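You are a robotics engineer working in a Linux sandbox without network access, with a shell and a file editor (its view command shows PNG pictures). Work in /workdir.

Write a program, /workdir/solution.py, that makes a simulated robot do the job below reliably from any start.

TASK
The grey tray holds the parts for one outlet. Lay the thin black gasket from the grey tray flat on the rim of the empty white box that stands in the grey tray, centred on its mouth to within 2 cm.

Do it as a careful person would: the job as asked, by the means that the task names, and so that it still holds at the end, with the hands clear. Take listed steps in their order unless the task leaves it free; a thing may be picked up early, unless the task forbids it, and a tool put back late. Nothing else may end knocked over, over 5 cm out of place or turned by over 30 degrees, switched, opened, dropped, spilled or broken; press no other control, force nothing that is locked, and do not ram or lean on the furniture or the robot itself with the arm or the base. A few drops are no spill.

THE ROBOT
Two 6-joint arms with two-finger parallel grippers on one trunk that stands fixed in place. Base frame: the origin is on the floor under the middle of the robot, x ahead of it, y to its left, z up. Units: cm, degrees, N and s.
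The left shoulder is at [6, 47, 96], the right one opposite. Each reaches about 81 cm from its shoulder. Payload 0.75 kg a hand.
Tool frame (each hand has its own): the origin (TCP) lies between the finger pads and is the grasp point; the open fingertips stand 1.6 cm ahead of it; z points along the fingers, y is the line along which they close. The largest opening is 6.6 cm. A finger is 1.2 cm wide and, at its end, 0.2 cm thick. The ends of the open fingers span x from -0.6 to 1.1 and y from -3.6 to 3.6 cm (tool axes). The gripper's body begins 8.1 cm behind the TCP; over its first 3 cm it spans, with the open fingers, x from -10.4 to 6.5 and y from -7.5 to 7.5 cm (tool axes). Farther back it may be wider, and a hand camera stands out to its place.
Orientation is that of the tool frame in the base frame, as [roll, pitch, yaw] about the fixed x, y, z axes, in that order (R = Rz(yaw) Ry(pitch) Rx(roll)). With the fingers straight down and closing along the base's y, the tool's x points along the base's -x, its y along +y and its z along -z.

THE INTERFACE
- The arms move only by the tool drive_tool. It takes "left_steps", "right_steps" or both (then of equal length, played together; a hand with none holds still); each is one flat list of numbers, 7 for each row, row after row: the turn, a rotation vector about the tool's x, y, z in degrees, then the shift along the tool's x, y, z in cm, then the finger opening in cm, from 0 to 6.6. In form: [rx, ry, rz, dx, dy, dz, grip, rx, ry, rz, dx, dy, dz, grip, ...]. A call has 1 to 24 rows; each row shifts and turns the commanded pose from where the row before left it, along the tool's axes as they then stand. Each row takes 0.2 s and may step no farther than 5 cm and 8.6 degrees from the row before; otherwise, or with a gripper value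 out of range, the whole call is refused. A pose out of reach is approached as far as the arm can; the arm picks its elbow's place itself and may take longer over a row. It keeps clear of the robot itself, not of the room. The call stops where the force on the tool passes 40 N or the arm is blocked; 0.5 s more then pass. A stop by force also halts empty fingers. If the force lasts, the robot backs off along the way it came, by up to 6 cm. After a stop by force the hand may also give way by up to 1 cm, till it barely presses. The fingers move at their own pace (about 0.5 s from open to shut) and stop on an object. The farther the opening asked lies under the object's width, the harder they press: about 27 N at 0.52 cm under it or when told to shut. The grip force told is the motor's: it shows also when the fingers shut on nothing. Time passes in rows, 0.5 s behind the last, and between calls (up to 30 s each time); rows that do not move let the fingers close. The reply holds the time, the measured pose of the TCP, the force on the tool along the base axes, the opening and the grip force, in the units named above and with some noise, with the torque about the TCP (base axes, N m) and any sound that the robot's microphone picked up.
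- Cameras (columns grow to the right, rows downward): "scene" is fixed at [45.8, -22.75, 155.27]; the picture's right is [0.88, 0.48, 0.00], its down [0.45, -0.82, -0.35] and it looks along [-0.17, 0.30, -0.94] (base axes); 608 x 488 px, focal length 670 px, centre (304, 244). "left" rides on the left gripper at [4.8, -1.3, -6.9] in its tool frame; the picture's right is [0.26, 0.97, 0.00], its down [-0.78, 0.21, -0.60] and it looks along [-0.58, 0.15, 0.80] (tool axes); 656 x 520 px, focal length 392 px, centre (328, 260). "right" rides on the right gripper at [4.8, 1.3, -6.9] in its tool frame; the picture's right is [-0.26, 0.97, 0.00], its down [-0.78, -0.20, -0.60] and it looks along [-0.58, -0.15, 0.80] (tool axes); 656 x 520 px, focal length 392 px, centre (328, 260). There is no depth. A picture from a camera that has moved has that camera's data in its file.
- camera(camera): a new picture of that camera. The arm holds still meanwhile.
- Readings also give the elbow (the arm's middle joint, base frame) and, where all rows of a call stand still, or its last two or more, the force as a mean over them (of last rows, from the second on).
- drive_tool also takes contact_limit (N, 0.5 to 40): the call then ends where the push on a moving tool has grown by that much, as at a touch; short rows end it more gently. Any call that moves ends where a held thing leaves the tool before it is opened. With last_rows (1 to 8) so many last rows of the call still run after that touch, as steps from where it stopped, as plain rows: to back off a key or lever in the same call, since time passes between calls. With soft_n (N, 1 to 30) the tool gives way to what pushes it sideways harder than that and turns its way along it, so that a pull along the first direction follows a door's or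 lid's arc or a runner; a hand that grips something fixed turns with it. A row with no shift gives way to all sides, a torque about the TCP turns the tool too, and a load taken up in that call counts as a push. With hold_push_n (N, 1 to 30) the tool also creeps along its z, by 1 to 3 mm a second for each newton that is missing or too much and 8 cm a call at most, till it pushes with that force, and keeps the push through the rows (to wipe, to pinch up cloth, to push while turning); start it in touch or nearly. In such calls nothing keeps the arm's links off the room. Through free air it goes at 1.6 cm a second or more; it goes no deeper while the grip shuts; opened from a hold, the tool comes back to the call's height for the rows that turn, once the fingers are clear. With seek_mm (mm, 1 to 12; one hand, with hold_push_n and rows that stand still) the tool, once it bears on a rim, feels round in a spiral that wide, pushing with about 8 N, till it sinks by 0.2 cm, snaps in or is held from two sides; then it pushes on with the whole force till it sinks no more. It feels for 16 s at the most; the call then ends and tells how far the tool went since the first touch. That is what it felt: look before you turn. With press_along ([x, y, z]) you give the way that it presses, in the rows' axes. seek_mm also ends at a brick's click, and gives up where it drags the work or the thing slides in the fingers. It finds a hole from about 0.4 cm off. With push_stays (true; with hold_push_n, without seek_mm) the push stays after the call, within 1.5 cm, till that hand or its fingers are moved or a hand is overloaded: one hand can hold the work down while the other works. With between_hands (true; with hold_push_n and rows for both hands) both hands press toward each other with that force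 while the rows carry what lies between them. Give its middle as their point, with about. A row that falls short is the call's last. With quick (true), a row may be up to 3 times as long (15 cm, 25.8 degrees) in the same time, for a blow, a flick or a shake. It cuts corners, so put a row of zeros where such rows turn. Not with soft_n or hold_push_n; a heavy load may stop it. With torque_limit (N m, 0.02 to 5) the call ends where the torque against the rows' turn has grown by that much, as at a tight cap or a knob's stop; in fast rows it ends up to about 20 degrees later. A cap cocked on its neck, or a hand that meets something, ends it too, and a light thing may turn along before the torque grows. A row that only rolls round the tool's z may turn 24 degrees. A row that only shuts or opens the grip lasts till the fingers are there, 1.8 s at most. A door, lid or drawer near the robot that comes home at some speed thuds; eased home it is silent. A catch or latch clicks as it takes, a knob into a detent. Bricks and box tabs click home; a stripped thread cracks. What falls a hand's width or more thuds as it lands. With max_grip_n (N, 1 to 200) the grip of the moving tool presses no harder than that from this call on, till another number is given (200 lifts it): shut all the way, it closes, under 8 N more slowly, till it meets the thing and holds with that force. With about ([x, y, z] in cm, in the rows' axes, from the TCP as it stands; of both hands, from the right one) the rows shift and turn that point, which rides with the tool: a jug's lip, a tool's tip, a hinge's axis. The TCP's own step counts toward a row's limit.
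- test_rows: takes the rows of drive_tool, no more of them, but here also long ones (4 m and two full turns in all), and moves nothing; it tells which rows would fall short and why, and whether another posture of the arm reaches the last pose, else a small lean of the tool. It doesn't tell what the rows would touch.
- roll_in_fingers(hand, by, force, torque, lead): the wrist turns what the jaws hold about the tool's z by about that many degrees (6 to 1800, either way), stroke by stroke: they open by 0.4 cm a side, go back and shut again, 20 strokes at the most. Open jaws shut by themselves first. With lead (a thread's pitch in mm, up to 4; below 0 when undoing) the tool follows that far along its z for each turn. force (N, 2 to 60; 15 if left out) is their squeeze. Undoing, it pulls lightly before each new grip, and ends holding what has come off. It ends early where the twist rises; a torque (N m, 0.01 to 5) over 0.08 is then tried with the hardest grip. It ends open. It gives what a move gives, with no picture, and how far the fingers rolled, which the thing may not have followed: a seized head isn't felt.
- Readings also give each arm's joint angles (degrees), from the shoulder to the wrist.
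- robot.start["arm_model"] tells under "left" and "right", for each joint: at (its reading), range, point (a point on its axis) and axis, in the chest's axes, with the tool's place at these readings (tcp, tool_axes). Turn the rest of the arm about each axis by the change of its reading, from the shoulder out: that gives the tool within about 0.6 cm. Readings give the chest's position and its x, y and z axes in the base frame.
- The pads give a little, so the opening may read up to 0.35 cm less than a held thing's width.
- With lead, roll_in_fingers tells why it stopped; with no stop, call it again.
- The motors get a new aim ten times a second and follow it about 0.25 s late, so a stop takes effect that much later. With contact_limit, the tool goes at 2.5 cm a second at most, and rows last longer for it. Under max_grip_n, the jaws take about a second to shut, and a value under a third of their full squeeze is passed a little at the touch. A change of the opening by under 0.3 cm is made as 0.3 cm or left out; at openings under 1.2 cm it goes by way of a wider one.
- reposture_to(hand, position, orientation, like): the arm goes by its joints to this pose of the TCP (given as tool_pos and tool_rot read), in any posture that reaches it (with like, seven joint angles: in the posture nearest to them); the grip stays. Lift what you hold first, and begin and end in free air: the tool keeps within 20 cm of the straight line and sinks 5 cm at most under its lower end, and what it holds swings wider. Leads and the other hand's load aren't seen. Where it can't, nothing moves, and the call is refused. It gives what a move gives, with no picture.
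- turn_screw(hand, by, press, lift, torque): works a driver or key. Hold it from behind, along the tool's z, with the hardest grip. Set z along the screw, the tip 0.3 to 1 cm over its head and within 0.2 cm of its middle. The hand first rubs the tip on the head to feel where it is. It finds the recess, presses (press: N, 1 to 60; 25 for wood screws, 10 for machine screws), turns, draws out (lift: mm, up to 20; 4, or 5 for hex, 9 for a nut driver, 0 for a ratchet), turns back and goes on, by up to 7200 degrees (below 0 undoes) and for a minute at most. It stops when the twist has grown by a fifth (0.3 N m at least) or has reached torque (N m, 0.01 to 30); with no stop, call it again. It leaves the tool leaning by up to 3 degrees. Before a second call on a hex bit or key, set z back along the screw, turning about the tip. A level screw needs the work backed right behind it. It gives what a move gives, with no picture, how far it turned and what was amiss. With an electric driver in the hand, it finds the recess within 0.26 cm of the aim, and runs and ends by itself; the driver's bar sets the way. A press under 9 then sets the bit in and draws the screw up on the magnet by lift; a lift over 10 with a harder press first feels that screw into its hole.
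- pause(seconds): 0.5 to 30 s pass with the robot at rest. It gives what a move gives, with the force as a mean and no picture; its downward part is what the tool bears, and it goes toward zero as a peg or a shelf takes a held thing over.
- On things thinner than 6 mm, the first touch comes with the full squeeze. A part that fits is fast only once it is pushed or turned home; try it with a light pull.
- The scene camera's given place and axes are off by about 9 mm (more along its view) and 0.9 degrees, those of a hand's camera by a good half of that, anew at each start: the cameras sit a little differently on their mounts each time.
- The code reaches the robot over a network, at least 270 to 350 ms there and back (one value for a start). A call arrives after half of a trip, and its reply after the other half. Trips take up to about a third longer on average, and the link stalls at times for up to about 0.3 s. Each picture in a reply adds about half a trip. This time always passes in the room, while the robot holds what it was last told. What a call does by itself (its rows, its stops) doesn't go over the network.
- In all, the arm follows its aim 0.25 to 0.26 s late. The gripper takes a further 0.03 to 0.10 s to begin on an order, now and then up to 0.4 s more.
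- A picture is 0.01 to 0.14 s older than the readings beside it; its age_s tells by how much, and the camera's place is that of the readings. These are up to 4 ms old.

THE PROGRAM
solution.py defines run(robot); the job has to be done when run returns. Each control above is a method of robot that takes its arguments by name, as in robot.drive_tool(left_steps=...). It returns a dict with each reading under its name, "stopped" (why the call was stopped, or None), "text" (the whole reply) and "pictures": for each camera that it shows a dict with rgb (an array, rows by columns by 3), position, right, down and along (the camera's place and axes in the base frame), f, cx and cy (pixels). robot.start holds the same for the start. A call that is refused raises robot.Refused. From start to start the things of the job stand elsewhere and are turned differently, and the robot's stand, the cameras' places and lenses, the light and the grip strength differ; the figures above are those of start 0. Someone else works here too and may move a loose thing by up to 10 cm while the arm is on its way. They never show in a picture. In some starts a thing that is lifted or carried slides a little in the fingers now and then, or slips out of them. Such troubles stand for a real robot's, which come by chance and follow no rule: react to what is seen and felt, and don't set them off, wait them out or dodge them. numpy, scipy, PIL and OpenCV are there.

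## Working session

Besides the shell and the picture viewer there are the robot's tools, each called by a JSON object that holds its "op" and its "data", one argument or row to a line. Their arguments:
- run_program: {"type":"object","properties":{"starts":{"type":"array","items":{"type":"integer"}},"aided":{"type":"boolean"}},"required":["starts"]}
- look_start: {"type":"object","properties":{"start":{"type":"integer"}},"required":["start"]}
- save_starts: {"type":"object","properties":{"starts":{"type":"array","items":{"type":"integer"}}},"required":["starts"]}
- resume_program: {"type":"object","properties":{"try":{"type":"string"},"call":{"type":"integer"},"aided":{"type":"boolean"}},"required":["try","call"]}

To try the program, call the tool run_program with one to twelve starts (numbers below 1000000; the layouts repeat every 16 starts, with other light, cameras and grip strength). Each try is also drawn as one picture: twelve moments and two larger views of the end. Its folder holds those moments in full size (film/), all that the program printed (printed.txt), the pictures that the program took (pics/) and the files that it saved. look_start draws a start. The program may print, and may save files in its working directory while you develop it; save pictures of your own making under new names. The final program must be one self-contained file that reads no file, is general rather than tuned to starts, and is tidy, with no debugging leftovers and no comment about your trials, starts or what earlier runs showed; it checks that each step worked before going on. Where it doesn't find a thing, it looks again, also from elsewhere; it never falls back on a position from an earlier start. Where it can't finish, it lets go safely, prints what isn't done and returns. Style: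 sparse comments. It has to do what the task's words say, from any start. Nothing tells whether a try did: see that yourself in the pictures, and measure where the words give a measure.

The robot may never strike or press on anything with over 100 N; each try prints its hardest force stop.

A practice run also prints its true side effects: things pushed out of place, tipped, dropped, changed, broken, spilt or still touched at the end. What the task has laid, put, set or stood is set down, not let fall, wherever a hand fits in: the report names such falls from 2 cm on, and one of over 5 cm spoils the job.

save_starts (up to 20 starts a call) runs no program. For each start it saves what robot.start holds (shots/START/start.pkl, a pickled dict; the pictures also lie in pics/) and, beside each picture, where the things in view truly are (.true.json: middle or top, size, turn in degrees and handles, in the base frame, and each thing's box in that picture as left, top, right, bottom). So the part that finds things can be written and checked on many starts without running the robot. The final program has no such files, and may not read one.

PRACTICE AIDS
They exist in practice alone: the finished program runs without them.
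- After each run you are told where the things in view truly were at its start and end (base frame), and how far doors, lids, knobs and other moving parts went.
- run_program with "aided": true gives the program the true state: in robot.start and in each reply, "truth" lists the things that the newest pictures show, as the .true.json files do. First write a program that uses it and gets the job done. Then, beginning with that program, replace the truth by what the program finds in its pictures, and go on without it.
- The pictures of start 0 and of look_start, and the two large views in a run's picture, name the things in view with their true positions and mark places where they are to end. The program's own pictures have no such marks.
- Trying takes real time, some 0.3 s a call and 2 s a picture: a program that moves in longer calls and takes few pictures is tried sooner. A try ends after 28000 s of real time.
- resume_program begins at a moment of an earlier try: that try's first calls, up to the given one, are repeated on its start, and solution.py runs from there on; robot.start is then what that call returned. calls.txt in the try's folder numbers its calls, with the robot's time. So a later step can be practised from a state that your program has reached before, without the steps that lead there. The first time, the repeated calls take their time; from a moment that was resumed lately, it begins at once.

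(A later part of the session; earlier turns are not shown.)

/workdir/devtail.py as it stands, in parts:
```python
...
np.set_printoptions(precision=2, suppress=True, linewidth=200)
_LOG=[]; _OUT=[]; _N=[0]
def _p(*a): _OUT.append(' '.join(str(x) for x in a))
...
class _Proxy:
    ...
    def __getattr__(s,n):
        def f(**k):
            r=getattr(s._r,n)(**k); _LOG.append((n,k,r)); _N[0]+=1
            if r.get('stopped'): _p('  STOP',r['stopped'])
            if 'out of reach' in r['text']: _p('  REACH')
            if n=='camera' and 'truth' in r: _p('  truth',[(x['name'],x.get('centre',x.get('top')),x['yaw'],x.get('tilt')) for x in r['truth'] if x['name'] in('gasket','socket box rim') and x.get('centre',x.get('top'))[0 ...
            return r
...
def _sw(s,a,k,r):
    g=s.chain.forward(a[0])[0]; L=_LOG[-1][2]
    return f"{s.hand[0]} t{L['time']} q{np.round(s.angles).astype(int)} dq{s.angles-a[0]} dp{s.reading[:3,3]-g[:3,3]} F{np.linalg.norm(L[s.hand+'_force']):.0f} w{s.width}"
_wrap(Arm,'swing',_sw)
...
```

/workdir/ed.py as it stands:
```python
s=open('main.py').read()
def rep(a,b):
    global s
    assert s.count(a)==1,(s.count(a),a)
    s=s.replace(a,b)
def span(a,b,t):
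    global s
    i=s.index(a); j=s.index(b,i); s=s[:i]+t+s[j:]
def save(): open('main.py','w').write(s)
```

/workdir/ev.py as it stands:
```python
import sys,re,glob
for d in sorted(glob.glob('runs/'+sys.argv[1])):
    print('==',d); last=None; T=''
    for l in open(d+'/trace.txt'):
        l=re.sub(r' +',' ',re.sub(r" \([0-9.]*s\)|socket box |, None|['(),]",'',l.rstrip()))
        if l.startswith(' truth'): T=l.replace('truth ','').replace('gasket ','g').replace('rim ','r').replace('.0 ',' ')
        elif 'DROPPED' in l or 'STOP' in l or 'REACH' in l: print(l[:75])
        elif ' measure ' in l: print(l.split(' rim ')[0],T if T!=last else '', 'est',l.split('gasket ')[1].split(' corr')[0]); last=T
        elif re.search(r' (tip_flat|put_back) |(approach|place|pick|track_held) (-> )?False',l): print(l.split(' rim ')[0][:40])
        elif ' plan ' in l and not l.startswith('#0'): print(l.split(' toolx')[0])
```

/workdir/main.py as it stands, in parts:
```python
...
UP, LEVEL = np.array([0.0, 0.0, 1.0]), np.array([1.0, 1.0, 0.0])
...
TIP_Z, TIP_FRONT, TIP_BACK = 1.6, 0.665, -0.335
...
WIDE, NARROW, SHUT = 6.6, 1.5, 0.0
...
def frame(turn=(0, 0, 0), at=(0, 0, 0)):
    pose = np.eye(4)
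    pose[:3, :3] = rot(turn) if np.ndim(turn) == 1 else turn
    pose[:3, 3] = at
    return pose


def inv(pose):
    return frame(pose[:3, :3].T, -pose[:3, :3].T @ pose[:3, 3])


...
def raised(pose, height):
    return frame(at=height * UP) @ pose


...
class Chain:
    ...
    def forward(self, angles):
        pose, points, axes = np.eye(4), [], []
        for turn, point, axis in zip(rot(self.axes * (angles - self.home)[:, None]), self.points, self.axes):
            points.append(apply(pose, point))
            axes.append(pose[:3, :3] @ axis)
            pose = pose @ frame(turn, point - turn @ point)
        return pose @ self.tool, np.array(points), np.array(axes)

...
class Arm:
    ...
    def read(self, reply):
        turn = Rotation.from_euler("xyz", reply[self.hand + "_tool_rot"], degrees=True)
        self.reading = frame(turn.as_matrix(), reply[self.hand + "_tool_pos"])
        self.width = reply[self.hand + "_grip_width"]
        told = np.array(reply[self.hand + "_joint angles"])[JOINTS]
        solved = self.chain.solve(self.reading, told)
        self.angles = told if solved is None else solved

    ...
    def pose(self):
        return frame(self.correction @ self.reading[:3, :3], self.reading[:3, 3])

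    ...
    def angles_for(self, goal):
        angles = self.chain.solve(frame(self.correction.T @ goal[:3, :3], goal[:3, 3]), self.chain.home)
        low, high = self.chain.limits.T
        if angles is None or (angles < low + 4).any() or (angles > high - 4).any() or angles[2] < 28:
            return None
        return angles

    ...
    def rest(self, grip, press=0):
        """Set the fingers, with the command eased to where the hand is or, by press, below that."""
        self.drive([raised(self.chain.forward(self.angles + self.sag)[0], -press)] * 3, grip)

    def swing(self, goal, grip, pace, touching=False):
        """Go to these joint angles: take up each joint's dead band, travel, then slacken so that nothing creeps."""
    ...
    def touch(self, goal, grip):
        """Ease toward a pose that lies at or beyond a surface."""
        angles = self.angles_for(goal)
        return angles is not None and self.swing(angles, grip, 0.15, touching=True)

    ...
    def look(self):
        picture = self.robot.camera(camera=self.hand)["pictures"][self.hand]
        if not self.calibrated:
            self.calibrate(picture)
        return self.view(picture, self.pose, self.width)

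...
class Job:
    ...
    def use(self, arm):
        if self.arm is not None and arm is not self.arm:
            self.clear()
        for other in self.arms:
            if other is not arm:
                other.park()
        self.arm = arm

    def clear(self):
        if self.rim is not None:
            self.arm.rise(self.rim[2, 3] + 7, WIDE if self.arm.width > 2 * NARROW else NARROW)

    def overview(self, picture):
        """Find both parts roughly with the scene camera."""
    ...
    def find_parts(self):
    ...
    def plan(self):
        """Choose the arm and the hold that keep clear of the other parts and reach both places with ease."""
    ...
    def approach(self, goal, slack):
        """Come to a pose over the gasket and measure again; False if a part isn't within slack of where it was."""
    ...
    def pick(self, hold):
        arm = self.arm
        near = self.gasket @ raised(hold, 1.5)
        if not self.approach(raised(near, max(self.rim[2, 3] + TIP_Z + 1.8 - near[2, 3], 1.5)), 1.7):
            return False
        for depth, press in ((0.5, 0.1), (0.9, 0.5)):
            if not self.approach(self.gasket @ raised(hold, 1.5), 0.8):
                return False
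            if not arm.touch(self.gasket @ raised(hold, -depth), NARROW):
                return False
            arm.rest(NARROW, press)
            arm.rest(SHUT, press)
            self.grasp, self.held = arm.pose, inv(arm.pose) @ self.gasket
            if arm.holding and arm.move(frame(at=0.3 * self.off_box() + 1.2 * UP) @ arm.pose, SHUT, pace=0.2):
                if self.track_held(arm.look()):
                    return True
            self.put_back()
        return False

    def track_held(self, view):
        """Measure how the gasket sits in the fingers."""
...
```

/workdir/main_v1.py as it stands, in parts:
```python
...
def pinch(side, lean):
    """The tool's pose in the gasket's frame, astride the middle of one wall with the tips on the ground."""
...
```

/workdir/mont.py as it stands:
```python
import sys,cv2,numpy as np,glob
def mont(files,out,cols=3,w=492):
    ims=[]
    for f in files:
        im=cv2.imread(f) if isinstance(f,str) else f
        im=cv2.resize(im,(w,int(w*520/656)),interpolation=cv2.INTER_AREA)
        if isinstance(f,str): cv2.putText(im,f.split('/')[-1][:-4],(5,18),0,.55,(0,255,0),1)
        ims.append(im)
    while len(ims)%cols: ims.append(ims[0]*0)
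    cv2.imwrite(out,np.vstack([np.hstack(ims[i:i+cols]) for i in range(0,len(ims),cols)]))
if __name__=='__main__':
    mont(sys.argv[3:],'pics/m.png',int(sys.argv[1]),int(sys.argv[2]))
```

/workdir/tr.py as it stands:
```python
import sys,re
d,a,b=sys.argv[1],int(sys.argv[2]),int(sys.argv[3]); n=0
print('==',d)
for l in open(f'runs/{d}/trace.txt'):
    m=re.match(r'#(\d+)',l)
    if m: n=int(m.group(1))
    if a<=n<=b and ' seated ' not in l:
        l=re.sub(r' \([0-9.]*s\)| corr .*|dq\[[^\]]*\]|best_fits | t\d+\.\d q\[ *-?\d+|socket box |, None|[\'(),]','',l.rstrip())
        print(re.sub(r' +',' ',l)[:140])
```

```bash
cd /workdir && python3 ev.py '008_*'
```

```text
== runs/008_start18
#4 measure -> True  [g[42.7 -5.6 78.4] -96 0 r[43.7 0.8 82.5] 166.0] est [42.64 -5.64 77.44]y83.7t0.1
#4 plan right cost 1.6 lean 18
 DROPPED at [ 0.25 -2.32 0. ]
#18 put_back -> None
#21 measure -> True  [g[44.2 -4.7 78.4] 83 180 r[43.9 1 82.5] 166.0] est [43.9 -4.57 77.47]y82.1t0.7
#21 plan right cost 2.5 lean 18
 DROPPED at [ 0.83 -2.63 0. ]
#35 put_back -> None
#38 measure -> True  [g[45 -1.6 81.2] 64 115 r[44 1.1 82.5] 166.0] est [44.69 -1.39 80.35]y75.2t65.7
#38 plan right cost 28.5 lean 30
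#63 measure -> True  [g[44 1.6 82.6] 166 180 r[44 1.3 82.5] 167.0] est [43.72 2.36 82.34]y75.6t2.8
== runs/008_start19
#4 measure -> True  [g[47.7 -5.6 78.4] -96 0 r[46 0.7 82.5] -102.0] est [47.55 -5.52 78.37]y83.5t0.4
#4 plan right cost 2.1 lean 18
 DROPPED at [ 0.36 -2.44 0. ]
#18 put_back -> None
#21 measure -> False  [g[47.3 -2 80.8] -77 80 r[46 0.8 82.5] -102.0] est [46.32 -1.81 83.92]y83.6t0.5
#24 measure -> True  est [47.54 -1.82 80.62]y1.9t79.8
#30 tip_flat -> None
#33 measure -> True  [g[48 -5.2 78.4] 103 180 r[46 0.8 82.5] -102.0] est [47.77 -5.05 78.42]y11.5t0.7
#33 plan right cost 5.5 lean 18
 DROPPED at [ 1.35 -2.12 0. ]
#47 put_back -> None
#50 measure -> True  [g[47.6 -1.5 81.2] 77 115 r[46.2 0.9 82.5] -102.0] est [47.78 -1.42 81.25]y82.2t64.5
== runs/008_start21
#3 measure -> True  [g[42.7 -10.6 78.4] -96 0 r[43.6 -4.4 82.5] 159.0] est [ 42.79 -10.54 78.99]y83.2t0.5
#3 plan right cost 0.5 lean 3
 DROPPED at [ 0.38 -2.81 0. ]
#18 put_back -> None
#22 measure -> True  [g[43.5 -10.2 78.4] 78 180 r[43.6 -4.4 82.5] 159.0] est [ 42.77 -10.43 78.03]y78.8t0.6
#22 plan right cost 0.1 lean 3
#31 put_back -> None
#38 track_held False held [ 0.01 -1.91 1
#42 put_back -> None
#42 pick -> False
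#45 measure -> True  [g[43.6 -10.2 78.4] 78 180 r[43.9 -3.7 82.5] 159.0] est [ 43.02 -10.4 78.3 ]y77.2t0.3
#45 plan right cost 1.2 lean 9
#57 track_held False held [-0.4 2.15 1.6
 STOP stopped in row 5 right hand: the held thing left the tool; the comman
#60 put_back -> None
#62 approach -> False
#62 pick -> False
#65 measure -> False  [g[43.8 -10.3 78.3] 78 175 r[43.8 -3.9 82.6] 158.0] est [ 43.58 -10.31 79.8 ]y75.9t1.9
#68 measure -> False  est [ 43.58 -10.31 79.8 ]y75.9t1.9
#72 measure -> False  est [ 43.58 -10.31 79.8 ]y75.9t1.9
#75 measure -> False  est [ 43.58 -10.31 79.8 ]y75.9t1.9
#78 measure -> False  est [ 43.58 -10.31 79.8 ]y75.9t1.9
#80 plan right cost 30.4 lean 0
#83 measure -> True  est [ 42.8 -17.84 81.34]y-1.9t0.7
#83 plan right cost 26.8 lean 0
#86 approach -> False
#86 pick -> False
#89 measure -> False  est [ 42.8 -17.84 81.34]y-1.9t0.7
#92 measure -> False  est [ 42.8 -17.84 81.34]y-1.9t0.7
#96 measure -> False  est [ 42.8 -17.84 81.34]y-1.9t0.7
#99 measure -> False  est [ 42.8 -17.84 81.34]y-1.9t0.7
#101 measure -> False  est [ 42.8 -17.84 81.34]y-1.9t0.7
#104 plan right cost 32.2 lean 0
#107 measure -> True  est [ 42.56 -17.79 81.42]y-1.8t0.1
#107 plan right cost 27.0 lean 9
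#112 approach -> False
#112 pick -> False
#116 measure -> False  est [ 42.56 -17.79 81.42]y-1.8t0.1
#118 measure -> False  est [ 42.56 -17.79 81.42]y-1.8t0.1
#122 measure -> False  est [ 42.56 -17.79 81.42]y-1.8t0.1
#125 measure -> False  est [ 42.56 -17.79 81.42]y-1.8t0.1
#128 measure -> False  est [ 42.56 -17.79 81.42]y-1.8t0.1
#131 plan right cost 30.5 lean 15
#134 measure -> True  est [ 42.67 -17.8 81.39]y-1.9t0.4
#134 plan right cost 28.2 lean 9
== runs/008_start24
#3 measure -> True  [g[42.7 -0.6 78.4] -96 0 r[43.6 6.2 82.5] 88.0] est [42.86 -0.09 78.89]y-6.6t0.4
#3 plan left cost 1.2 lean 15
 DROPPED at [ 0.6 -2.52 0. ]
#17 put_back -> None
#20 measure -> False  [g[44.9 3.6 81.0] -108 81 r[43.6 6.2 82.5] 88.0] est [44.59 4.27 84.17]y-5.3t0.1
#22 measure -> False  est [44.59 4.27 84.17]y-5.3t0.1
#26 measure -> False  est [44.59 4.27 84.17]y-5.3t0.1
#29 measure -> False  est [44.59 4.27 84.17]y-5.3t0.1
#35 measure -> False  est [44.59 4.27 84.17]y-5.3t0.1
#37 measure -> False  est [44.59 4.27 84.17]y-5.3t0.1
#39 measure -> False  est [44.59 4.27 84.17]y-5.3t0.1
#41 measure -> False  est [44.59 4.27 84.17]y-5.3t0.1
#43 measure -> False  est [44.59 4.27 84.17]y-5.3t0.1
#45 measure -> False  est [44.59 4.27 84.17]y-5.3t0.1
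#50 measure -> True  est [42.82 -8.5 80.3 ]y1.8t0.2
#50 plan right cost 34.8 lean 27
#52 approach -> False
#52 pick -> False
#55 measure -> False  est [42.82 -8.5 80.3 ]y1.8t0.2
#59 measure -> False  est [42.82 -8.5 80.3 ]y1.8t0.2
#63 measure -> False  est [42.82 -8.5 80.3 ]y1.8t0.2
#66 measure -> False  est [42.82 -8.5 80.3 ]y1.8t0.2
#71 measure -> False  est [42.82 -8.5 80.3 ]y1.8t0.2
#73 measure -> False  est [42.82 -8.5 80.3 ]y1.8t0.2
#75 measure -> False  est [42.82 -8.5 80.3 ]y1.8t0.2
#77 measure -> False  est [42.82 -8.5 80.3 ]y1.8t0.2
#79 measure -> False  est [42.82 -8.5 80.3 ]y1.8t0.2
#81 measure -> False  est [42.82 -8.5 80.3 ]y1.8t0.2
#86 measure -> True  est [42.79 -8.67 80.37]y1.4t0.3
#86 plan left cost 35.0 lean 27
#91 measure -> False  est [42.79 -8.67 80.37]y1.4t0.3
#93 measure -> False  est [42.79 -8.67 80.37]y1.4t0.3
#97 measure -> False  est [42.79 -8.67 80.37]y1.4t0.3
#99 measure -> False  est [42.79 -8.67 80.37]y1.4t0.3
#105 measure -> False  est [42.79 -8.67 80.37]y1.4t0.3
#107 measure -> False  est [42.79 -8.67 80.37]y1.4t0.3
#109 measure -> False  est [42.79 -8.67 80.37]y1.4t0.3
#111 measure -> False  est [42.79 -8.67 80.37]y1.4t0.3
#113 measure -> False  est [42.79 -8.67 80.37]y1.4t0.3
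#115 measure -> False  est [42.79 -8.67 80.37]y1.4t0.3
#120 measure -> True  est [42.61 -8.71 80.59]y1.5t0.7
#120 plan right cost 34.1 lean 27
#122 approach -> False
#122 pick -> False
#125 measure -> False  est [42.61 -8.71 80.59]y1.5t0.7
#129 measure -> False  est [42.61 -8.71 80.59]y1.5t0.7
#133 measure -> False  est [42.61 -8.71 80.59]y1.5t0.7
#136 measure -> False  est [42.61 -8.71 80.59]y1.5t0.7
#141 measure -> False  est [42.61 -8.71 80.59]y1.5t0.7
#143 measure -> False  est [42.61 -8.71 80.59]y1.5t0.7
#145 measure -> False  est [42.61 -8.71 80.59]y1.5t0.7
#147 measure -> False  est [42.61 -8.71 80.59]y1.5t0.7
#149 measure -> False  est [42.61 -8.71 80.59]y1.5t0.7
#151 measure -> False  est [42.61 -8.71 80.59]y1.5t0.7
#156 measure -> True  est [42.91 -8.59 80.27]y1.6t0.1
#156 plan left cost 37.1 lean 27
#161 measure -> False  est [42.91 -8.59 80.27]y1.6t0.1
#163 measure -> False  est [42.91 -8.59 80.27]y1.6t0.1
#167 measure -> False  est [42.91 -8.59 80.27]y1.6t0.1
#169 measure -> False  est [42.91 -8.59 80.27]y1.6t0.1
#175 measure -> False  est [42.91 -8.59 80.27]y1.6t0.1
#177 measure -> False  est [42.91 -8.59 80.27]y1.6t0.1
#179 measure -> False  est [42.91 -8.59 80.27]y1.6t0.1
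#181 measure -> False  est [42.91 -8.59 80.27]y1.6t0.1
#183 measure -> False  est [42.91 -8.59 80.27]y1.6t0.1
#185 measure -> False  est [42.91 -8.59 80.27]y1.6t0.1
#190 measure -> True  est [42.72 -8.65 80.38]y1.5t0.3
#190 plan left cost 36.0 lean 27
#195 measure -> False  est [42.72 -8.65 80.38]y1.5t0.3
#197 measure -> False  est [42.72 -8.65 80.38]y1.5t0.3
#201 measure -> False  est [42.72 -8.65 80.38]y1.5t0.3
#203 measure -> False  est [42.72 -8.65 80.38]y1.5t0.3
#209 measure -> False  est [42.72 -8.65 80.38]y1.5t0.3
#211 measure -> False  est [42.72 -8.65 80.38]y1.5t0.3
#213 measure -> False  est [42.72 -8.65 80.38]y1.5t0.3
#215 measure -> False  est [42.72 -8.65 80.38]y1.5t0.3
#217 measure -> False  est [42.72 -8.65 80.38]y1.5t0.3
#219 measure -> False  est [42.72 -8.65 80.38]y1.5t0.3
#224 measure -> True  est [42.65 -8.71 80.4 ]y1.4t0.2
#224 plan left cost 35.5 lean 30
#229 measure -> False  est [42.65 -8.71 80.4 ]y1.4t0.2
#231 measure -> False  est [42.65 -8.71 80.4 ]y1.4t0.2
#235 measure -> False  est [42.65 -8.71 80.4 ]y1.4t0.2
#237 measure -> False  est [42.65 -8.71 80.4 ]y1.4t0.2
#243 measure -> False  est [42.65 -8.71 80.4 ]y1.4t0.2
#245 measure -> False  est [42.65 -8.71 80.4 ]y1.4t0.2
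#247 measure -> False  est [42.65 -8.71 80.4 ]y1.4t0.2
#249 measure -> False  est [42.65 -8.71 80.4 ]y1.4t0.2
#251 measure -> False  est [42.65 -8.71 80.4 ]y1.4t0.2
#253 measure -> False  est [42.65 -8.71 80.4 ]y1.4t0.2
#258 measure -> False  est [42.65 -8.71 80.4 ]y1.4t0.2
#260 measure -> False  est [42.7 -8.4 82.4]y1.8t5.7
#262 measure -> False  est [42.7 -8.4 82.4]y1.8t5.7
#264 measure -> False  est [42.7 -8.4 82.4]y1.8t5.7
#266 measure -> False  est [42.7 -8.4 82.4]y1.8t5.7
#268 measure -> False  est [42.7 -8.4 82.4]y1.8t5.7
```

```bash
cd /workdir && python3 tr.py 008_start21 22 59 | grep -v -E 'RIM|approach' | cut -c1-100; ls runs/008_start21/ov0[2-6]*.jpg | sed 's/.*ov//' | tr '\n' ' '; python3 mont.py 3 492 runs/008_start21/ov0{26,38,57,65}.jpg runs/008_start24/ov022.jpg runs/008_start19/ov050.jpg
```

```text
== 008_start21
#22 0.2s GASKET [ 42.6 -10.31 77.99]y78.8t1.1 m0.99 s1.00
#22 measure -> True rim [42.93 -4.56 82.23]y69.2t0.6 gasket [ 42.77 -10.43 78.03]y78.8t0.6
#22 plan right cost 0.1 lean 3 toolx [ 0.98 -0.19 0.04] at [-0.68 -2.2 1.56]
#23 swing r 34 78 1 66 -128] dp[0.1 0.16 0.09] F5 w1.48
 truth [gasket [43.5 -10.2 78.4] 78.0 180 rim [43.6 -4.4 82.5] 159.0]
#24 0.0s GASKET [43.21 -9.83 78.63]y77.6t1.6 m0.99 s0.83
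#25 swing r 38 80 1 59 -126] dp[0.06 0.03 0.08] F5 w1.48
 truth [gasket [43.5 -10.2 78.4] 78.0 180 rim [43.6 -4.4 82.5] 159.0]
#26 0.0s GASKET [ 43.19 -10.08 78.64]y77.2t1.5 m0.97 s0.74
#27 swing r 39 81 1 56 -126] dp[0.16 0.09 0.43] F6 w1.48
#31 swing r 38 81 1 57 -126] dp[0.02 0.05 0.06] F6 w1.51
#31 put_back -> None rim [43.35 -4.22 82.84]y69.2t0.6 gasket [ 43.19 -10.08 78.64]y77.2t1.5
#32 swing r 38 81 1 58 -125] dp[ 0.12 -0.01 0.07] F13 w1.51
 truth [gasket [43.4 -10.6 78.4] 77.0 180 rim [43.7 -4.3 82.5] 158.0]
#33 0.0s GASKET [ 43.18 -10.37 78.61]y76.6t1.6 m0.96 s0.76
#34 swing r 39 82 1 55 -125] dp[0.2 0.25 0.87] F10 w1.53
#37 swing r 37 82 1 56 -126] dp[0.05 0.01 0.09] F3 w0.39
 truth [gasket [43.7 -10.5 79.8] 78.0 179 rim [43.9 -3.7 82.5] 159.0]
#38 0.1s GASKET
#38 track_held False held [ 0.01 -1.91 1.59] n [ 0.06 -0.01 -1. ]
#39 swing r 38 82 1 57 -125] dp[-0.06 -0.19 -0.11] F7 w0.39
#40 swing r 39 82 1 56 -125] dp[-0.11 0.01 0.01] F9 w0.39
#42 swing r 38 81 1 58 -125] dp[-0.08 -0.02 -0.05] F12 w1.51
#42 put_back -> None rim [43.34 -4.5 82.81]y69.2t0.6 gasket [ 43.06 -10.36 78.61]y76.5t1.5
#42 pick -> False rim [43.34 -4.5 82.81]y69.2t0.6 gasket [ 43.06 -10.36 78.61]y76.5t1.5
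#43 swing r 31 76 1 70 -125] dp[-0.1 0.04 -0.01] F3 w1.51
#44 swing r 21 83 -18 53 -151] dp[-0.11 0.17 0.17] F14 w6.6
 truth [gasket [43.6 -10.2 78.4] 78.0 180 rim [43.9 -3.7 82.5] 159.0]
#45 0.2s GASKET [ 43.02 -10.29 78.28]y77.4t0.7 m1.00 s1.00
#45 measure -> True rim [43.39 -3.96 82.55]y68.4t0.3 gasket [ 43.02 -10.4 78.3 ]y77.2t0.3
#45 plan right cost 1.2 lean 9 toolx [0.22 0.96 0.16] at [-2.26 0.36 1.59]
#49 swing r 32 83 9 57 141] dp[0.06 0.14 0.06] F7 w1.48
 truth [gasket [43.6 -10.2 78.4] 78.0 180 rim [43.9 -3.7 82.5] 159.0]
#50 0.0s GASKET [ 43.5 -10.1 78.72]y76.6t1.5 m1.00 s0.86
#51 swing r 36 85 10 51 139] dp[0.13 0.05 0.13] F2 w1.48
 truth [gasket [43.6 -10.2 78.4] 78.0 180 rim [43.9 -3.7 82.5] 159.0]
#52 0.0s GASKET [ 43.57 -10.26 78.73]y76.2t1.7 m0.99 s0.74
#53 swing r 37 86 11 48 139] dp[0.05 0.12 0.47] F2 w1.48
#56 swing r 36 86 11 49 138] dp[-0.07 -0.08 -0.24] F6 w0.26
 truth [gasket [43.6 -10.5 79.4] 78.0 179 rim [43.6 -4.0 83.7] 158.0]
#57 0.0s GASKET
#57 track_held False held [-0.4 2.15 1.6 ] n [ 0.17 0.01 -0.99]
 STOP stopped in row 5 right hand: the held thing left the tool; the commanded pose is now the measu
#58 swing r 36 86 11 48 139] dp[ 0.01 -0.04 0.07] F5 w0.0
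022.jpg 024.jpg 026.jpg 033.jpg 038.jpg 045.jpg 050.jpg 052.jpg 057.jpg 062.jpg 065.jpg 068.jpg 
```

View /workdir/pics/m.png

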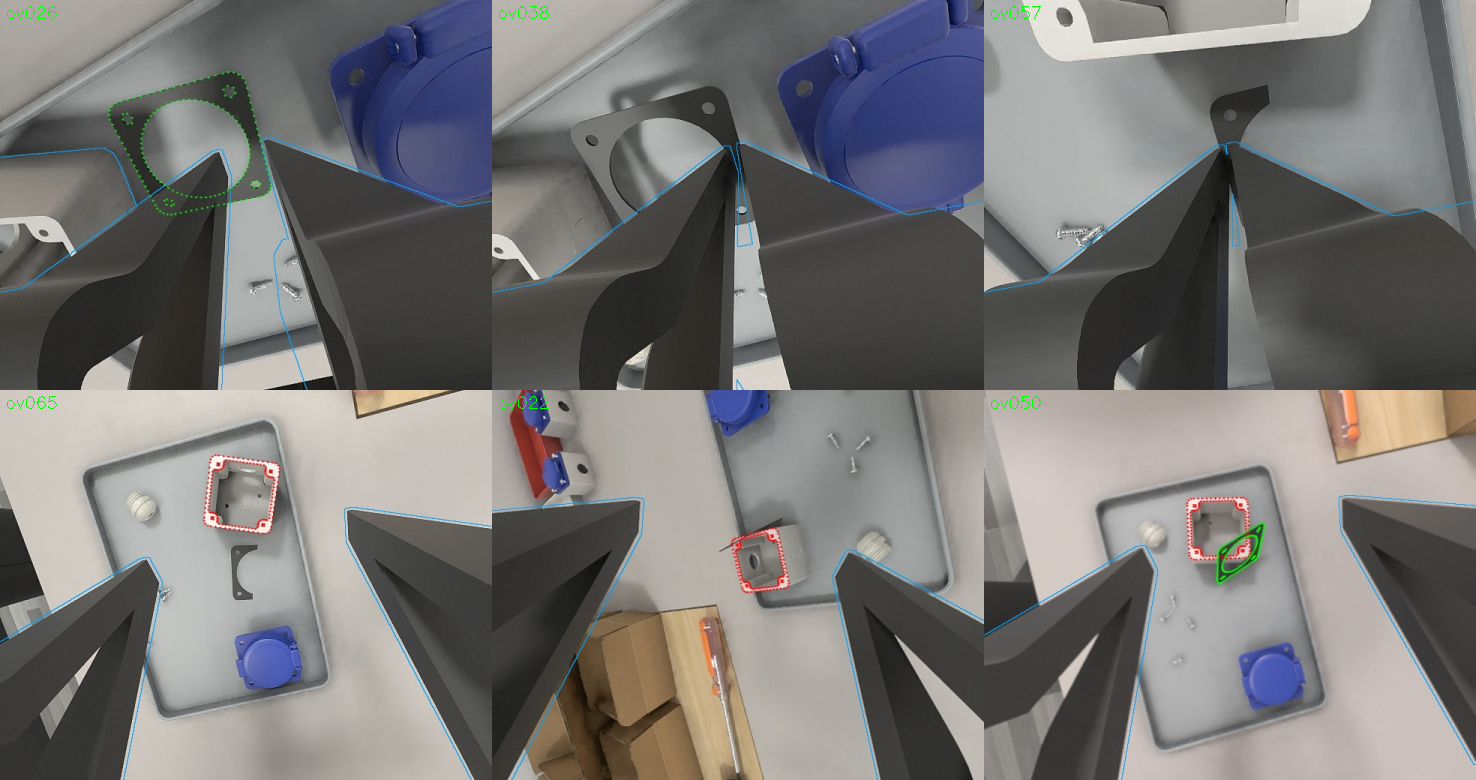

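```bash
cd /workdir && python3 - <<'E'
from ed import *
rep('''            self.grasp, self.held = arm.pose, inv(arm.pose) @ self.gasket
''','''            self.grasp, self.held = arm.pose, inv(hold)
''')
save()
d=open('devtail.py').read()
d=d.replace("g=s.chain.forward(a[0])[0]; L=_LOG[-1][2]\n","g=s.chain.forward(a[0])[0]; L=[x[2] for x in _LOG if 'time' in x[2]][-1]\n")
d=d.replace("            r=getattr(s._r,n)(**k); _LOG","            if n=='drive_tool': k.update(_EXTRA)\n            try: r=getattr(s._r,n)(**k)\n            except s.Refused as e: _p('  REFUSED',e); raise\n            _LOG").replace("_LOG=[];","_EXTRA={}; _LOG=[];")
open('devtail.py','w').write(d)
E
cat > dev_pinch.py <<'E'

def _truth(name):
    T=[x[2] for x in _LOG if x[0]=='camera'][-1]['truth']
    return ([x for x in T if x['name']==name and x.get('centre',x.get('top'))[0]<57]+[None])[0]
def _work(s):
    s.overview(s.robot.start["pictures"]["scene"]); s.use(s.plan().arm); s.find_parts(); p=s.plan()
    if p.arm is not s.arm: s.use(p.arm); s.find_parts(); p=s.plan()
    a=s.arm; hold=p.hold; g=np.random.default_rng(1); R=[]
    s.approach(raised(s.gasket@hold,5.8),1.7)
    for i in range(_CYCLES):
        depth,press,grip,mg=_VAR[i%len(_VAR)]; roll=g.uniform(-2.5,2.5)
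        s.approach(s.gasket@raised(hold,1.5),1.0); t0=_truth('grey parts tray')
        h=hold@frame(at=TIP_Z*UP)@frame([roll,0,0])@frame(at=-TIP_Z*UP)
        a.touch(s.gasket@raised(h,-depth),NARROW); e=(inv(s.gasket@h)@a.pose)[:3,3]; a.rest(NARROW,press); z0=a.pose[2,3]
        _EXTRA['max_grip_n']=mg; a.rest(grip,press); _EXTRA.clear(); L=_LOG[-1][2]; dz=a.pose[2,3]-z0
        s.grasp,s.held=a.pose,inv(hold)
        a.swing(a.angles_for(raised(a.pose,1.0)),grip,0.2); ok=s.track_held(a.look()); t1=_truth('grey parts tray'); sg=np.sign(s.held[1,3])
        dt=np.array(t1['centre'])-t0['centre'] if t0 and t1 else np.zeros(3)
        R.append(dict(v=i%len(_VAR),roll=roll*sg,e=e,ey=e[1]*sg,dz=dz,w=a.width,F=L[a.hand+'_grip_force'],ok=ok,held=s.held,held0=inv(hold),tray=dt,g=_truth('gasket')))
        _pk.dump(R,open('pinch.pkl','wb'))
        if dt[2]>0.15: a.rest(NARROW); break
        if a.holding: a.touch(s.gasket@hold,grip)
        s.held=None; a.rest(NARROW)
    s.held=None
Job.work=_work
E
(cat main.py devtail.py dev_pinch.py; echo "_CYCLES=32; _VAR=[(.5,.5,0,200),(.5,.3,.25,200),(.5,.3,0,6),(.5,.1,0,200)]") > solution.py
cat > pe.py <<'E'
import pickle,glob,sys,numpy as np
R=[dict(r,run=d[5:-10]) for d in sorted(glob.glob(f'runs/{sys.argv[1]}/pinch.pkl')) for r in pickle.load(open(d,'rb'))]
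for v in sorted({r['v'] for r in R}):
    A=[r for r in R if r['v']==v]; H=[r for r in A if r['ok'] and r['g'] and r['g']['centre'][2]>78.8]
    far=np.array([np.degrees(r['held'][1,2])*np.sign(r['held'][1,3]) for r in H]); up=np.array([(r['held'][:3,3]-r['held0'][:3,3])@r['held0'][:3,2] for r in H])+np.radians(far)*2.285
    print(v,'n',len(A),'held',len(H),'sunk',sum(r['tray'][2]>.15 for r in A),'F',np.percentile([r['F'] for r in H],[0,50,100]),'w',np.percentile([r['w'] for r in H],[0,50,100]),'far-down deg',np.percentile(far,[0,10,50,90,100]).round(1),'up',np.percentile(up,[0,10,50,90,100]).round(2),'tray',np.percentile([np.hypot(*r['tray'][:2]) for r in A],[50,90]).round(2))
    for r in A:
        if not any(r is h for h in H): print('   ',r['run'],f"roll {r['roll']:.1f} ey {r['ey']:.2f} ez {r['e'][2]:.2f} dz {r['dz']:.2f} w {r['w']} ok {r['ok']}",r['tray'].round(1),r['g'] and (r['g']['centre'][2],r['g']['tilt']))
E
```

```text
(no output)
```

{"op": "run_program", "data": {
  "starts": [21,22,29,20],
  "aided": true
}}

```text
start 21: the program ran to its end; ended at 376 s after 173 calls; force stops 0; side effects: gasket doesn't lie flat; picture: runs/009_start21/film.png
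truly, at the start (base frame, cm): gasket middle [42.7, -10.6, 78.4], turned -96.0 degrees; socket box rim top [43.6, -4.4, 82.5], turned 159.0 degrees; cable gland middle [35.1, -2.8, 79.2], turned 125.0 degrees; socket lid middle [42.4, -17.8, 81.8], turned to -0.0 degrees (shut 0.0, open 115.0); socket box middle [43.6, -4.4, 80.4], turned 159.0 degrees; lidded socket middle [42.6, -17.8, 80.1], turned -90.0 degrees; screw middle [35.5, -9.3, 78.5], turned 158.0 degrees; grey parts tray middle [39.0, -10.6, 78.7], turned -90.0 degrees; screw middle [36.5, -11.6, 78.5], turned -2.0 degrees; cross-head screwdriver middle [57.0, 13.4, 79.2], turned -96.0 degrees; screw middle [58.1, 27.1, 82.4], turned 91.0 degrees; gasket carton front flap middle [67.8, 7.3, 85.8], turned to 8.0 degrees (shut -90.0, open 8.0); socket lid middle [60.1, 26.2, 80.5], turned to -0.0 degrees (shut 0.0, open 115.0); gasket middle [60.0, 27.4, 80.5], turned -99.0 degrees; lidded socket middle [59.9, 27.9, 80.5], turned -105.0 degrees; socket with one screw standing middle [60.0, 29.5, 80.5], turned -100.0 degrees
truly, at the end (base frame, cm): gasket middle [42.2, -9.8, 78.4], turned -97.0 degrees; socket lid middle [45.0, -15.4, 82.2], turned to -0.0 degrees (shut 0.0, open 115.0); screw middle [37.1, -8.7, 78.8], turned -30.0 degrees; grey parts tray middle [41.5, -8.0, 78.9], turned -90.0 degrees; screw middle [37.1, -8.0, 78.7], turned -78.0 degrees; screw middle [36.5, -7.5, 78.7], turned 58.0 degrees; screw middle [35.7, -11.5, 78.8], turned -7.0 degrees; lidded socket middle [45.2, -15.4, 80.5], turned -89.0 degrees; socket box middle [46.0, -1.8, 80.5], turned 160.0 degrees; cable gland middle [37.7, -0.3, 79.3], turned -165.0 degrees; cross-head screwdriver middle [57.0, 13.4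, 79.2], turned -96.0 degrees; screw middle [58.1, 27.1, 82.4], turned 91.0 degrees; socket with one screw standing middle [60.0, 29.5, 80.5], turned -100.0 degrees; lidded socket middle [59.9, 27.9, 80.5], turned -105.0 degrees; gasket middle [60.0, 27.4, 80.5], turned -99.0 degrees; socket lid middle [60.1, 26.2, 80.5], turned to -0.0 degrees (shut 0.0, open 115.0)
truly, parts that move: socket lid turns from 0 (shut) to 115 (open) degrees: -0 at the start, -0 to -0 on the way, -0 at the end; gasket carton front flap turns from -90 (shut) to 8 (open) degrees: 8 at the start, 8 to 8 on the way, 8 at the end; socket lid turns from 0 (shut) to 115 (open) degrees: -0 at the start, -0 to -0 on the way, -0 at the end; screw carton front flap turns from -90 (shut) to 5 (open) degrees: 5 at the start, 5 to 5 on the way, 5 at the end; gland carton front flap turns from -90 (shut) to 11 (open) degrees: 11 at the start, 11 to 11 on the way, 11 at the end; socket lid turns from 0 (shut) to 115 (open) degrees: -0 at the start, -0 to -0 on the way, -0 at the end; gasket carton right flap turns from -90 (shut) to 0 (open) degrees: 0 at the start, 0 to 0 on the way, 0 at the end; socket lid turns from 0 (shut) to 115 (open) degrees: -0 at the start, -0 to -0 on the way, -0 at the end
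Done: the gasket lies flat on the rim of the box.

start 22: the program ran to its end; ended at 646 s after 293 calls; force stops 0; side effects: parts tray was pushed out of place; picture: runs/009_start22/film.png
truly, at the start (base frame, cm): gasket middle [42.7, -10.6, 78.4], turned -96.0 degrees; socket box rim top [40.5, -3.5, 82.5], turned -180.0 degrees; socket lid middle [42.4, -17.8, 81.8], turned to -0.0 degrees (shut 0.0, open 115.0); lidded socket middle [42.6, -17.8, 80.1], turned -90.0 degrees; cable gland middle [35.1, -2.8, 79.2], turned 125.0 degrees; socket box middle [40.5, -3.5, 80.4], turned -180.0 degrees; screw middle [36.5, -11.6, 78.5], turned -2.0 degrees; grey parts tray middle [39.0, -10.6, 78.7], turned -90.0 degrees; cross-head screwdriver middle [57.0, 13.4, 79.2], turned -96.0 degrees; gasket carton front flap middle [67.8, 7.3, 85.8], turned to 8.0 degrees (shut -90.0, open 8.0); screw middle [58.1, 27.1, 82.4], turned 91.0 degrees; socket lid middle [60.1, 26.2, 80.5], turned to -0.0 degrees (shut 0.0, open 115.0); gasket middle [60.0, 27.4, 80.5], turned -99.0 degrees; lidded socket middle [59.9, 27.9, 80.5], turned -105.0 degrees; gasket carton right flap middle [71.5, 0.1, 85.5], turned to 0.0 degrees (shut -90.0, open 0.0); gland carton front flap middle [68.2, 22.6, 85.7], turned to 11.0 degrees (shut -90.0, open 11.0)
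truly, at the end (base frame, cm): gasket middle [41.5, -11.1, 78.4], turned -102.0 degrees; socket box rim top [45.6, 0.7, 82.5], turned -178.0 degrees; screw middle [38.0, -10.0, 78.5], turned 159.0 degrees; socket lid middle [47.6, -13.6, 81.8], turned to -0.0 degrees (shut 0.0, open 115.0); screw middle [40.4, -6.3, 78.5], turned -62.0 degrees; screw middle [39.8, -5.9, 78.5], turned -76.0 degrees; lidded socket middle [47.8, -13.6, 80.1], turned -90.0 degrees; grey parts tray middle [44.2, -6.3, 78.7], turned -89.0 degrees; cable gland middle [40.0, 1.3, 79.2], turned 123.0 degrees; socket box middle [45.6, 0.7, 80.4], turned -178.0 degrees; cross-head screwdriver middle [57.0, 13.4, 79.2], turned -96.0 degrees; screw middle [58.1, 27.1, 82.4], turned 91.0 degrees; socket with one screw standing middle [60.0, 29.5, 80.5], turned -100.0 degrees; lidded socket middle [59.9, 27.9, 80.5], turned -105.0 degrees; gasket middle [60.0, 27.4, 80.5], turned -99.0 degrees; socket lid middle [60.1, 26.2, 80.5], turned to -0.0 degrees (shut 0.0, open 115.0)
truly, parts that move: socket lid turns from 0 (shut) to 115 (open) degrees: -0 at the start, -0 to -0 on the way, -0 at the end; gasket carton front flap turns from -90 (shut) to 8 (open) degrees: 8 at the start, 8 to 8 on the way, 8 at the end; socket lid turns from 0 (shut) to 115 (open) degrees: -0 at the start, -0 to -0 on the way, -0 at the end; gasket carton right flap turns from -90 (shut) to 0 (open) degrees: 0 at the start, 0 to 0 on the way, 0 at the end; gland carton front flap turns from -90 (shut) to 11 (open) degrees: 11 at the start, 11 to 11 on the way, 11 at the end; screw carton front flap turns from -90 (shut) to 5 (open) degrees: 5 at the start, 5 to 5 on the way, 5 at the end; screw carton right flap turns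 from -90 (shut) to 13 (open) degrees: 13 at the start, 13 to 13 on the way, 13 at the end; socket lid turns from 0 (shut) to 115 (open) degrees: -0 at the start, -0 to -0 on the way, -0 at the end
Done: the gasket lies flat on the rim of the box.

start 29: the program ran to its end; ended at 634 s after 292 calls; force stops 0; side effects: parts tray was pushed out of place; picture: runs/009_start29/film.png
truly, at the start (base frame, cm): gasket middle [42.7, 9.4, 78.4], turned -96.0 degrees; socket box rim top [40.8, 18.5, 82.5], turned -89.0 degrees; socket lid middle [42.4, 2.2, 81.8], turned to -0.0 degrees (shut 0.0, open 115.0); lidded socket middle [42.6, 2.2, 80.1], turned -90.0 degrees; screw middle [34.3, 5.1, 78.5], turned 88.0 degrees; screw middle [36.5, 8.4, 78.5], turned -2.0 degrees; screw middle [34.5, 9.5, 78.5], turned -87.0 degrees; grey parts tray middle [39.0, 9.4, 78.7], turned -90.0 degrees; cross-head screwdriver middle [57.0, 33.4, 79.2], turned -96.0 degrees; screw middle [35.5, 10.7, 78.5], turned 158.0 degrees; socket box middle [40.8, 18.5, 80.4], turned -89.0 degrees; screw middle [58.1, 47.1, 82.4], turned 91.0 degrees; socket lid middle [60.1, 46.2, 80.5], turned to -0.0 degrees (shut 0.0, open 115.0); cable gland middle [35.1, 17.2, 79.2], turned 125.0 degrees; gasket middle [60.0, 47.4, 80.5], turned -99.0 degrees; lidded socket middle [59.9, 47.9, 80.5], turned -105.0 degrees
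truly, at the end (base frame, cm): gasket middle [42.1, 8.2, 78.4], turned -110.0 degrees; cable gland middle [39.1, 13.7, 79.2], turned 118.0 degrees; screw middle [38.2, 6.2, 78.5], turned 48.0 degrees; screw middle [38.8, 5.5, 78.5], turned 130.0 degrees; screw middle [39.5, 5.0, 78.5], turned -51.0 degrees; socket box middle [44.9, 14.9, 80.4], turned -90.0 degrees; grey parts tray middle [43.3, 5.8, 78.7], turned -90.0 degrees; socket lid middle [46.3, -1.4, 81.8], turned to -0.0 degrees (shut 0.0, open 115.0); lidded socket middle [46.5, -1.4, 80.1], turned -91.0 degrees; cross-head screwdriver middle [57.0, 33.4, 79.2], turned -96.0 degrees; parts scale tare button middle [53.9, -42.0, 79.9], slid to -0.0 (shut 0.0, open 0.2); parts scale middle [62.5, -36.5, 78.9], turned -90.0 degrees; gasket carton front flap middle [67.8, 27.3, 85.8], turned to 8.0 degrees (shut -90.0, open 8.0); gasket carton right flap middle [71.5, 20.1, 85.5], turned to 0.0 degrees (shut -90.0, open 0.0); bin for finished sockets middle [63.0, -55.5, 84.2], turned -90.0 degrees; gasket middle [72.6, 24.2, 78.6], turned -118.0 degrees
truly, parts that move: socket lid turns from 0 (shut) to 115 (open) degrees: -0 at the start, -0 to -0 on the way, -0 at the end; socket lid turns from 0 (shut) to 115 (open) degrees: -0 at the start, -0 to -0 on the way, -0 at the end; socket lid turns from 0 (shut) to 115 (open) degrees: -0 at the start, -0 to -0 on the way, -0 at the end; gasket carton front flap turns from -90 (shut) to 8 (open) degrees: 8 at the start, 8 to 8 on the way, 8 at the end; gland carton front flap turns from -90 (shut) to 11 (open) degrees: 11 at the start, 11 to 11 on the way, 11 at the end; gland carton right flap turns from -90 (shut) to 0 (open) degrees: -3 at the start,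 -3 to -3 on the way, -3 at the end; socket box carton front flap turns from -90 (shut) to 58 (open) degrees: 58.5 at the start, 58.5 to 58.5 on the way, 58.5 at the end; gasket carton left flap turns from -90 (shut) to 0 (open) degrees: -15 at the start, -15 to -15 on the way, -15 at the end
Done: the gasket lies flat on the rim of the box.

start 20: the program ran to its end; ended at 253 s after 114 calls; force stops 0; side effects: none; picture: runs/009_start20/film.png
truly, at the start (base frame, cm): gasket middle [47.7, -10.6, 78.4], turned -96.0 degrees; socket box rim top [46.2, -3.4, 82.5], turned 22.0 degrees; socket lid middle [47.4, -17.8, 81.8], turned to -0.0 degrees (shut 0.0, open 115.0); lidded socket middle [47.6, -17.8, 80.1], turned -90.0 degrees; screw middle [39.3, -14.9, 78.5], turned 88.0 degrees; screw middle [41.5, -11.6, 78.5], turned -2.0 degrees; screw middle [39.5, -10.5, 78.5], turned -87.0 degrees; grey parts tray middle [44.0, -10.6, 78.7], turned -90.0 degrees; screw middle [40.5, -9.3, 78.5], turned 158.0 degrees; cable gland middle [40.1, -2.8, 79.2], turned 125.0 degrees; socket box middle [46.2, -3.4, 80.4], turned 22.0 degrees; cross-head screwdriver middle [62.0, 13.4, 79.2], turned -96.0 degrees; socket lid middle [65.1, 26.2, 80.5], turned to -0.0 degrees (shut 0.0, open 115.0); gasket middle [65.0, 27.4, 80.5], turned -99.0 degrees; lidded socket middle [64.9, 27.9, 80.5], turned -105.0 degrees; gasket carton front flap middle [72.8, 7.3, 85.8], turned to 8.0 degrees (shut -90.0, open 8.0)
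truly, at the end (base frame, cm): gasket middle [48.8, -12.3, 78.3], turned -97.0 degrees; socket box rim top [48.1, -2.4, 82.6], turned 19.0 degrees; socket lid middle [49.1, -17.2, 82.0], turned to -0.0 degrees (shut 0.0, open 115.0); lidded socket middle [49.3, -17.3, 80.3], turned -97.0 degrees; grey parts tray middle [46.0, -9.5, 78.8], turned -93.0 degrees; screw middle [43.1, -10.5, 78.6], turned 6.0 degrees; screw middle [42.2, -8.1, 78.6], turned 9.0 degrees; screw middle [41.5, -7.9, 78.5], turned -140.0 degrees; screw middle [39.6, -12.4, 78.5], turned -11.0 degrees; socket box middle [48.1, -2.4, 80.5], turned 19.0 degrees; cable gland middle [42.2, -1.6, 79.3], turned 89.0 degrees; cross-head screwdriver middle [62.0, 13.4, 79.2], turned -96.0 degrees; gasket carton right flap middle [76.5, 0.1, 85.5], turned to 0.0 degrees (shut -90.0, open 0.0); gasket carton front flap middle [72.8, 7.3, 85.8], turned to 8.0 degrees (shut -90.0, open 8.0); socket with one screw standing middle [65.0, 29.5, 80.5], turned -100.0 degrees; lidded socket middle [64.9, 27.9, 80.5], turned -105.0 degrees
truly, parts that move: socket lid turns from 0 (shut) to 115 (open) degrees: -0 at the start, -0 to -0 on the way, -0 at the end; socket lid turns from 0 (shut) to 115 (open) degrees: -0 at the start, -0 to -0 on the way, -0 at the end; gasket carton front flap turns from -90 (shut) to 8 (open) degrees: 8 at the start, 8 to 8 on the way, 8 at the end; screw carton front flap turns from -90 (shut) to 5 (open) degrees: 5 at the start, 5 to 5 on the way, 5 at the end; socket lid turns from 0 (shut) to 115 (open) degrees: -0 at the start, -0 to -0 on the way, -0 at the end; gasket carton right flap turns from -90 (shut) to 0 (open) degrees: 0 at the start, 0 to 0 on the way, 0 at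 the end; socket lid turns from 0 (shut) to 115 (open) degrees: -0 at the start, -0 to -0 on the way, -0 at the end; socket lid turns from 0 (shut) to 115 (open) degrees: -0 at the start, -0 to -0 on the way, -0 at the end
Done: the gasket lies flat on the rim of the box.
```

```bash
cd /workdir; python3 pe.py '009_*'
```

```text
0 n 24 held 23 sunk 0 F [25.7 32.3 33.2] w [0.26 0.4  0.49] far-down deg [-9.2 -4.9 -2.2  1.3  1.5] up [-0.05 -0.04  0.09  0.26  0.35] tray [0.25 0.68]
    009_start21 roll 1.8 ey 0.13 ez -0.06 dz 0.16 w 0.0 ok False [0.  0.4 0. ] (78.4, 0)
1 n 24 held 24 sunk 0 F [ 3.9  8.9 14. ] w [0.35 0.46 0.51] far-down deg [-4.7 -3.6 -0.9  0.8  2.3] up [-0.07 -0.02  0.06  0.15  0.21] tray [0.17 0.41]
2 n 24 held 18 sunk 1 F [ 5.5   7.65 28.6 ] w [0.31 0.47 0.48] far-down deg [-3.4 -1.6 -0.6  0.6  1.1] up [-0.15 -0.1   0.02  0.09  0.11] tray [0.14 0.27]
    009_start21 roll -1.6 ey 0.17 ez 0.01 dz 0.12 w 0.0 ok True [0.2 0.1 0. ] (78.4, 0)
    009_start21 roll -1.3 ey 0.18 ez 0.06 dz 0.12 w 0.0 ok True [0.1 0.1 0. ] (78.4, 0)
    009_start21 roll 1.5 ey 0.14 ez -0.04 dz 0.23 w 0.0 ok False [0.4 0.1 0.2] (78.4, 7)
    009_start22 roll 1.6 ey 0.15 ez -0.01 dz 0.03 w 0.0 ok True [0.1 0.  0. ] (78.4, 0)
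    009_start29 roll -1.6 ey 0.19 ez 0.00 dz 0.06 w 0.0 ok True [ 0.1 -0.1  0. ] (78.4, 0)
    009_start29 roll 0.1 ey 0.20 ez 0.03 dz 0.09 w 0.0 ok True [ 0.  -0.1  0. ] (78.4, 0)
3 n 23 held 19 sunk 1 F [25.4 32.7 33.6] w [0.28 0.4  0.43] far-down deg [-5.3 -3.6 -0.9  0.3  0.7] up [-0.04 -0.02  0.07  0.15  0.27] tray [0.14 0.31]
    009_start20 roll 0.2 ey 0.01 ez 0.03 dz 0.05 w 0.28 ok False [ 0.  -0.1  0.6] (78.9, 5)
    009_start21 roll -2.2 ey 0.20 ez 0.04 dz 0.07 w 0.0 ok False [0.3 0.1 0. ] (78.4, 5)
    009_start21 roll 0.5 ey 0.01 ez -0.02 dz 0.14 w 0.0 ok True [-0.1  0.1  0. ] (78.4, 0)
    009_start29 roll 1.9 ey 0.13 ez -0.05 dz 0.11 w 0.0 ok True [ 0.1 -0.1  0. ] (78.4, 0)
```

```bash
cd /workdir && python3 - <<'E'
d=open('dev_pinch.py').read()
d=d.replace("_EXTRA['max_grip_n']=mg; a.rest(grip,press); _EXTRA.clear();","a.rest(grip,press);").replace("a.rest(NARROW,press); z0","a.rest(mg,press); z0")
d=d.replace("ok=s.track_held(a.look());","w1=a.width; (a.rest(0) if grip>0.3 else 0); ok=s.track_held(a.look());").replace("w=a.width,","w=a.width,w1=w1,F0=[x[2] for x in _LOG if x[0]=='drive_tool'][-1][a.hand+'_grip_force'],")
d=d.replace("if a.holding: a.touch(s.gasket@hold,grip)","a.touch(s.gasket@hold,0 if grip>0.3 else grip)").replace("if dt[2]>0.15:","if dt[2]>0.15 or not ok and R[-1]['g']['tilt'] and R[-1]['g']['centre'][2]<78.6:")
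open('dev_pinch.py','w').write(d)
E
(cat main.py devtail.py dev_pinch.py; echo "_CYCLES=32; _VAR=[(.5,.35,.2,1.5),(.5,.35,.2,.75),(.5,.35,.31,.75),(.5,.1,.2,.75)]") > solution.py
```

```text
(no output)
```

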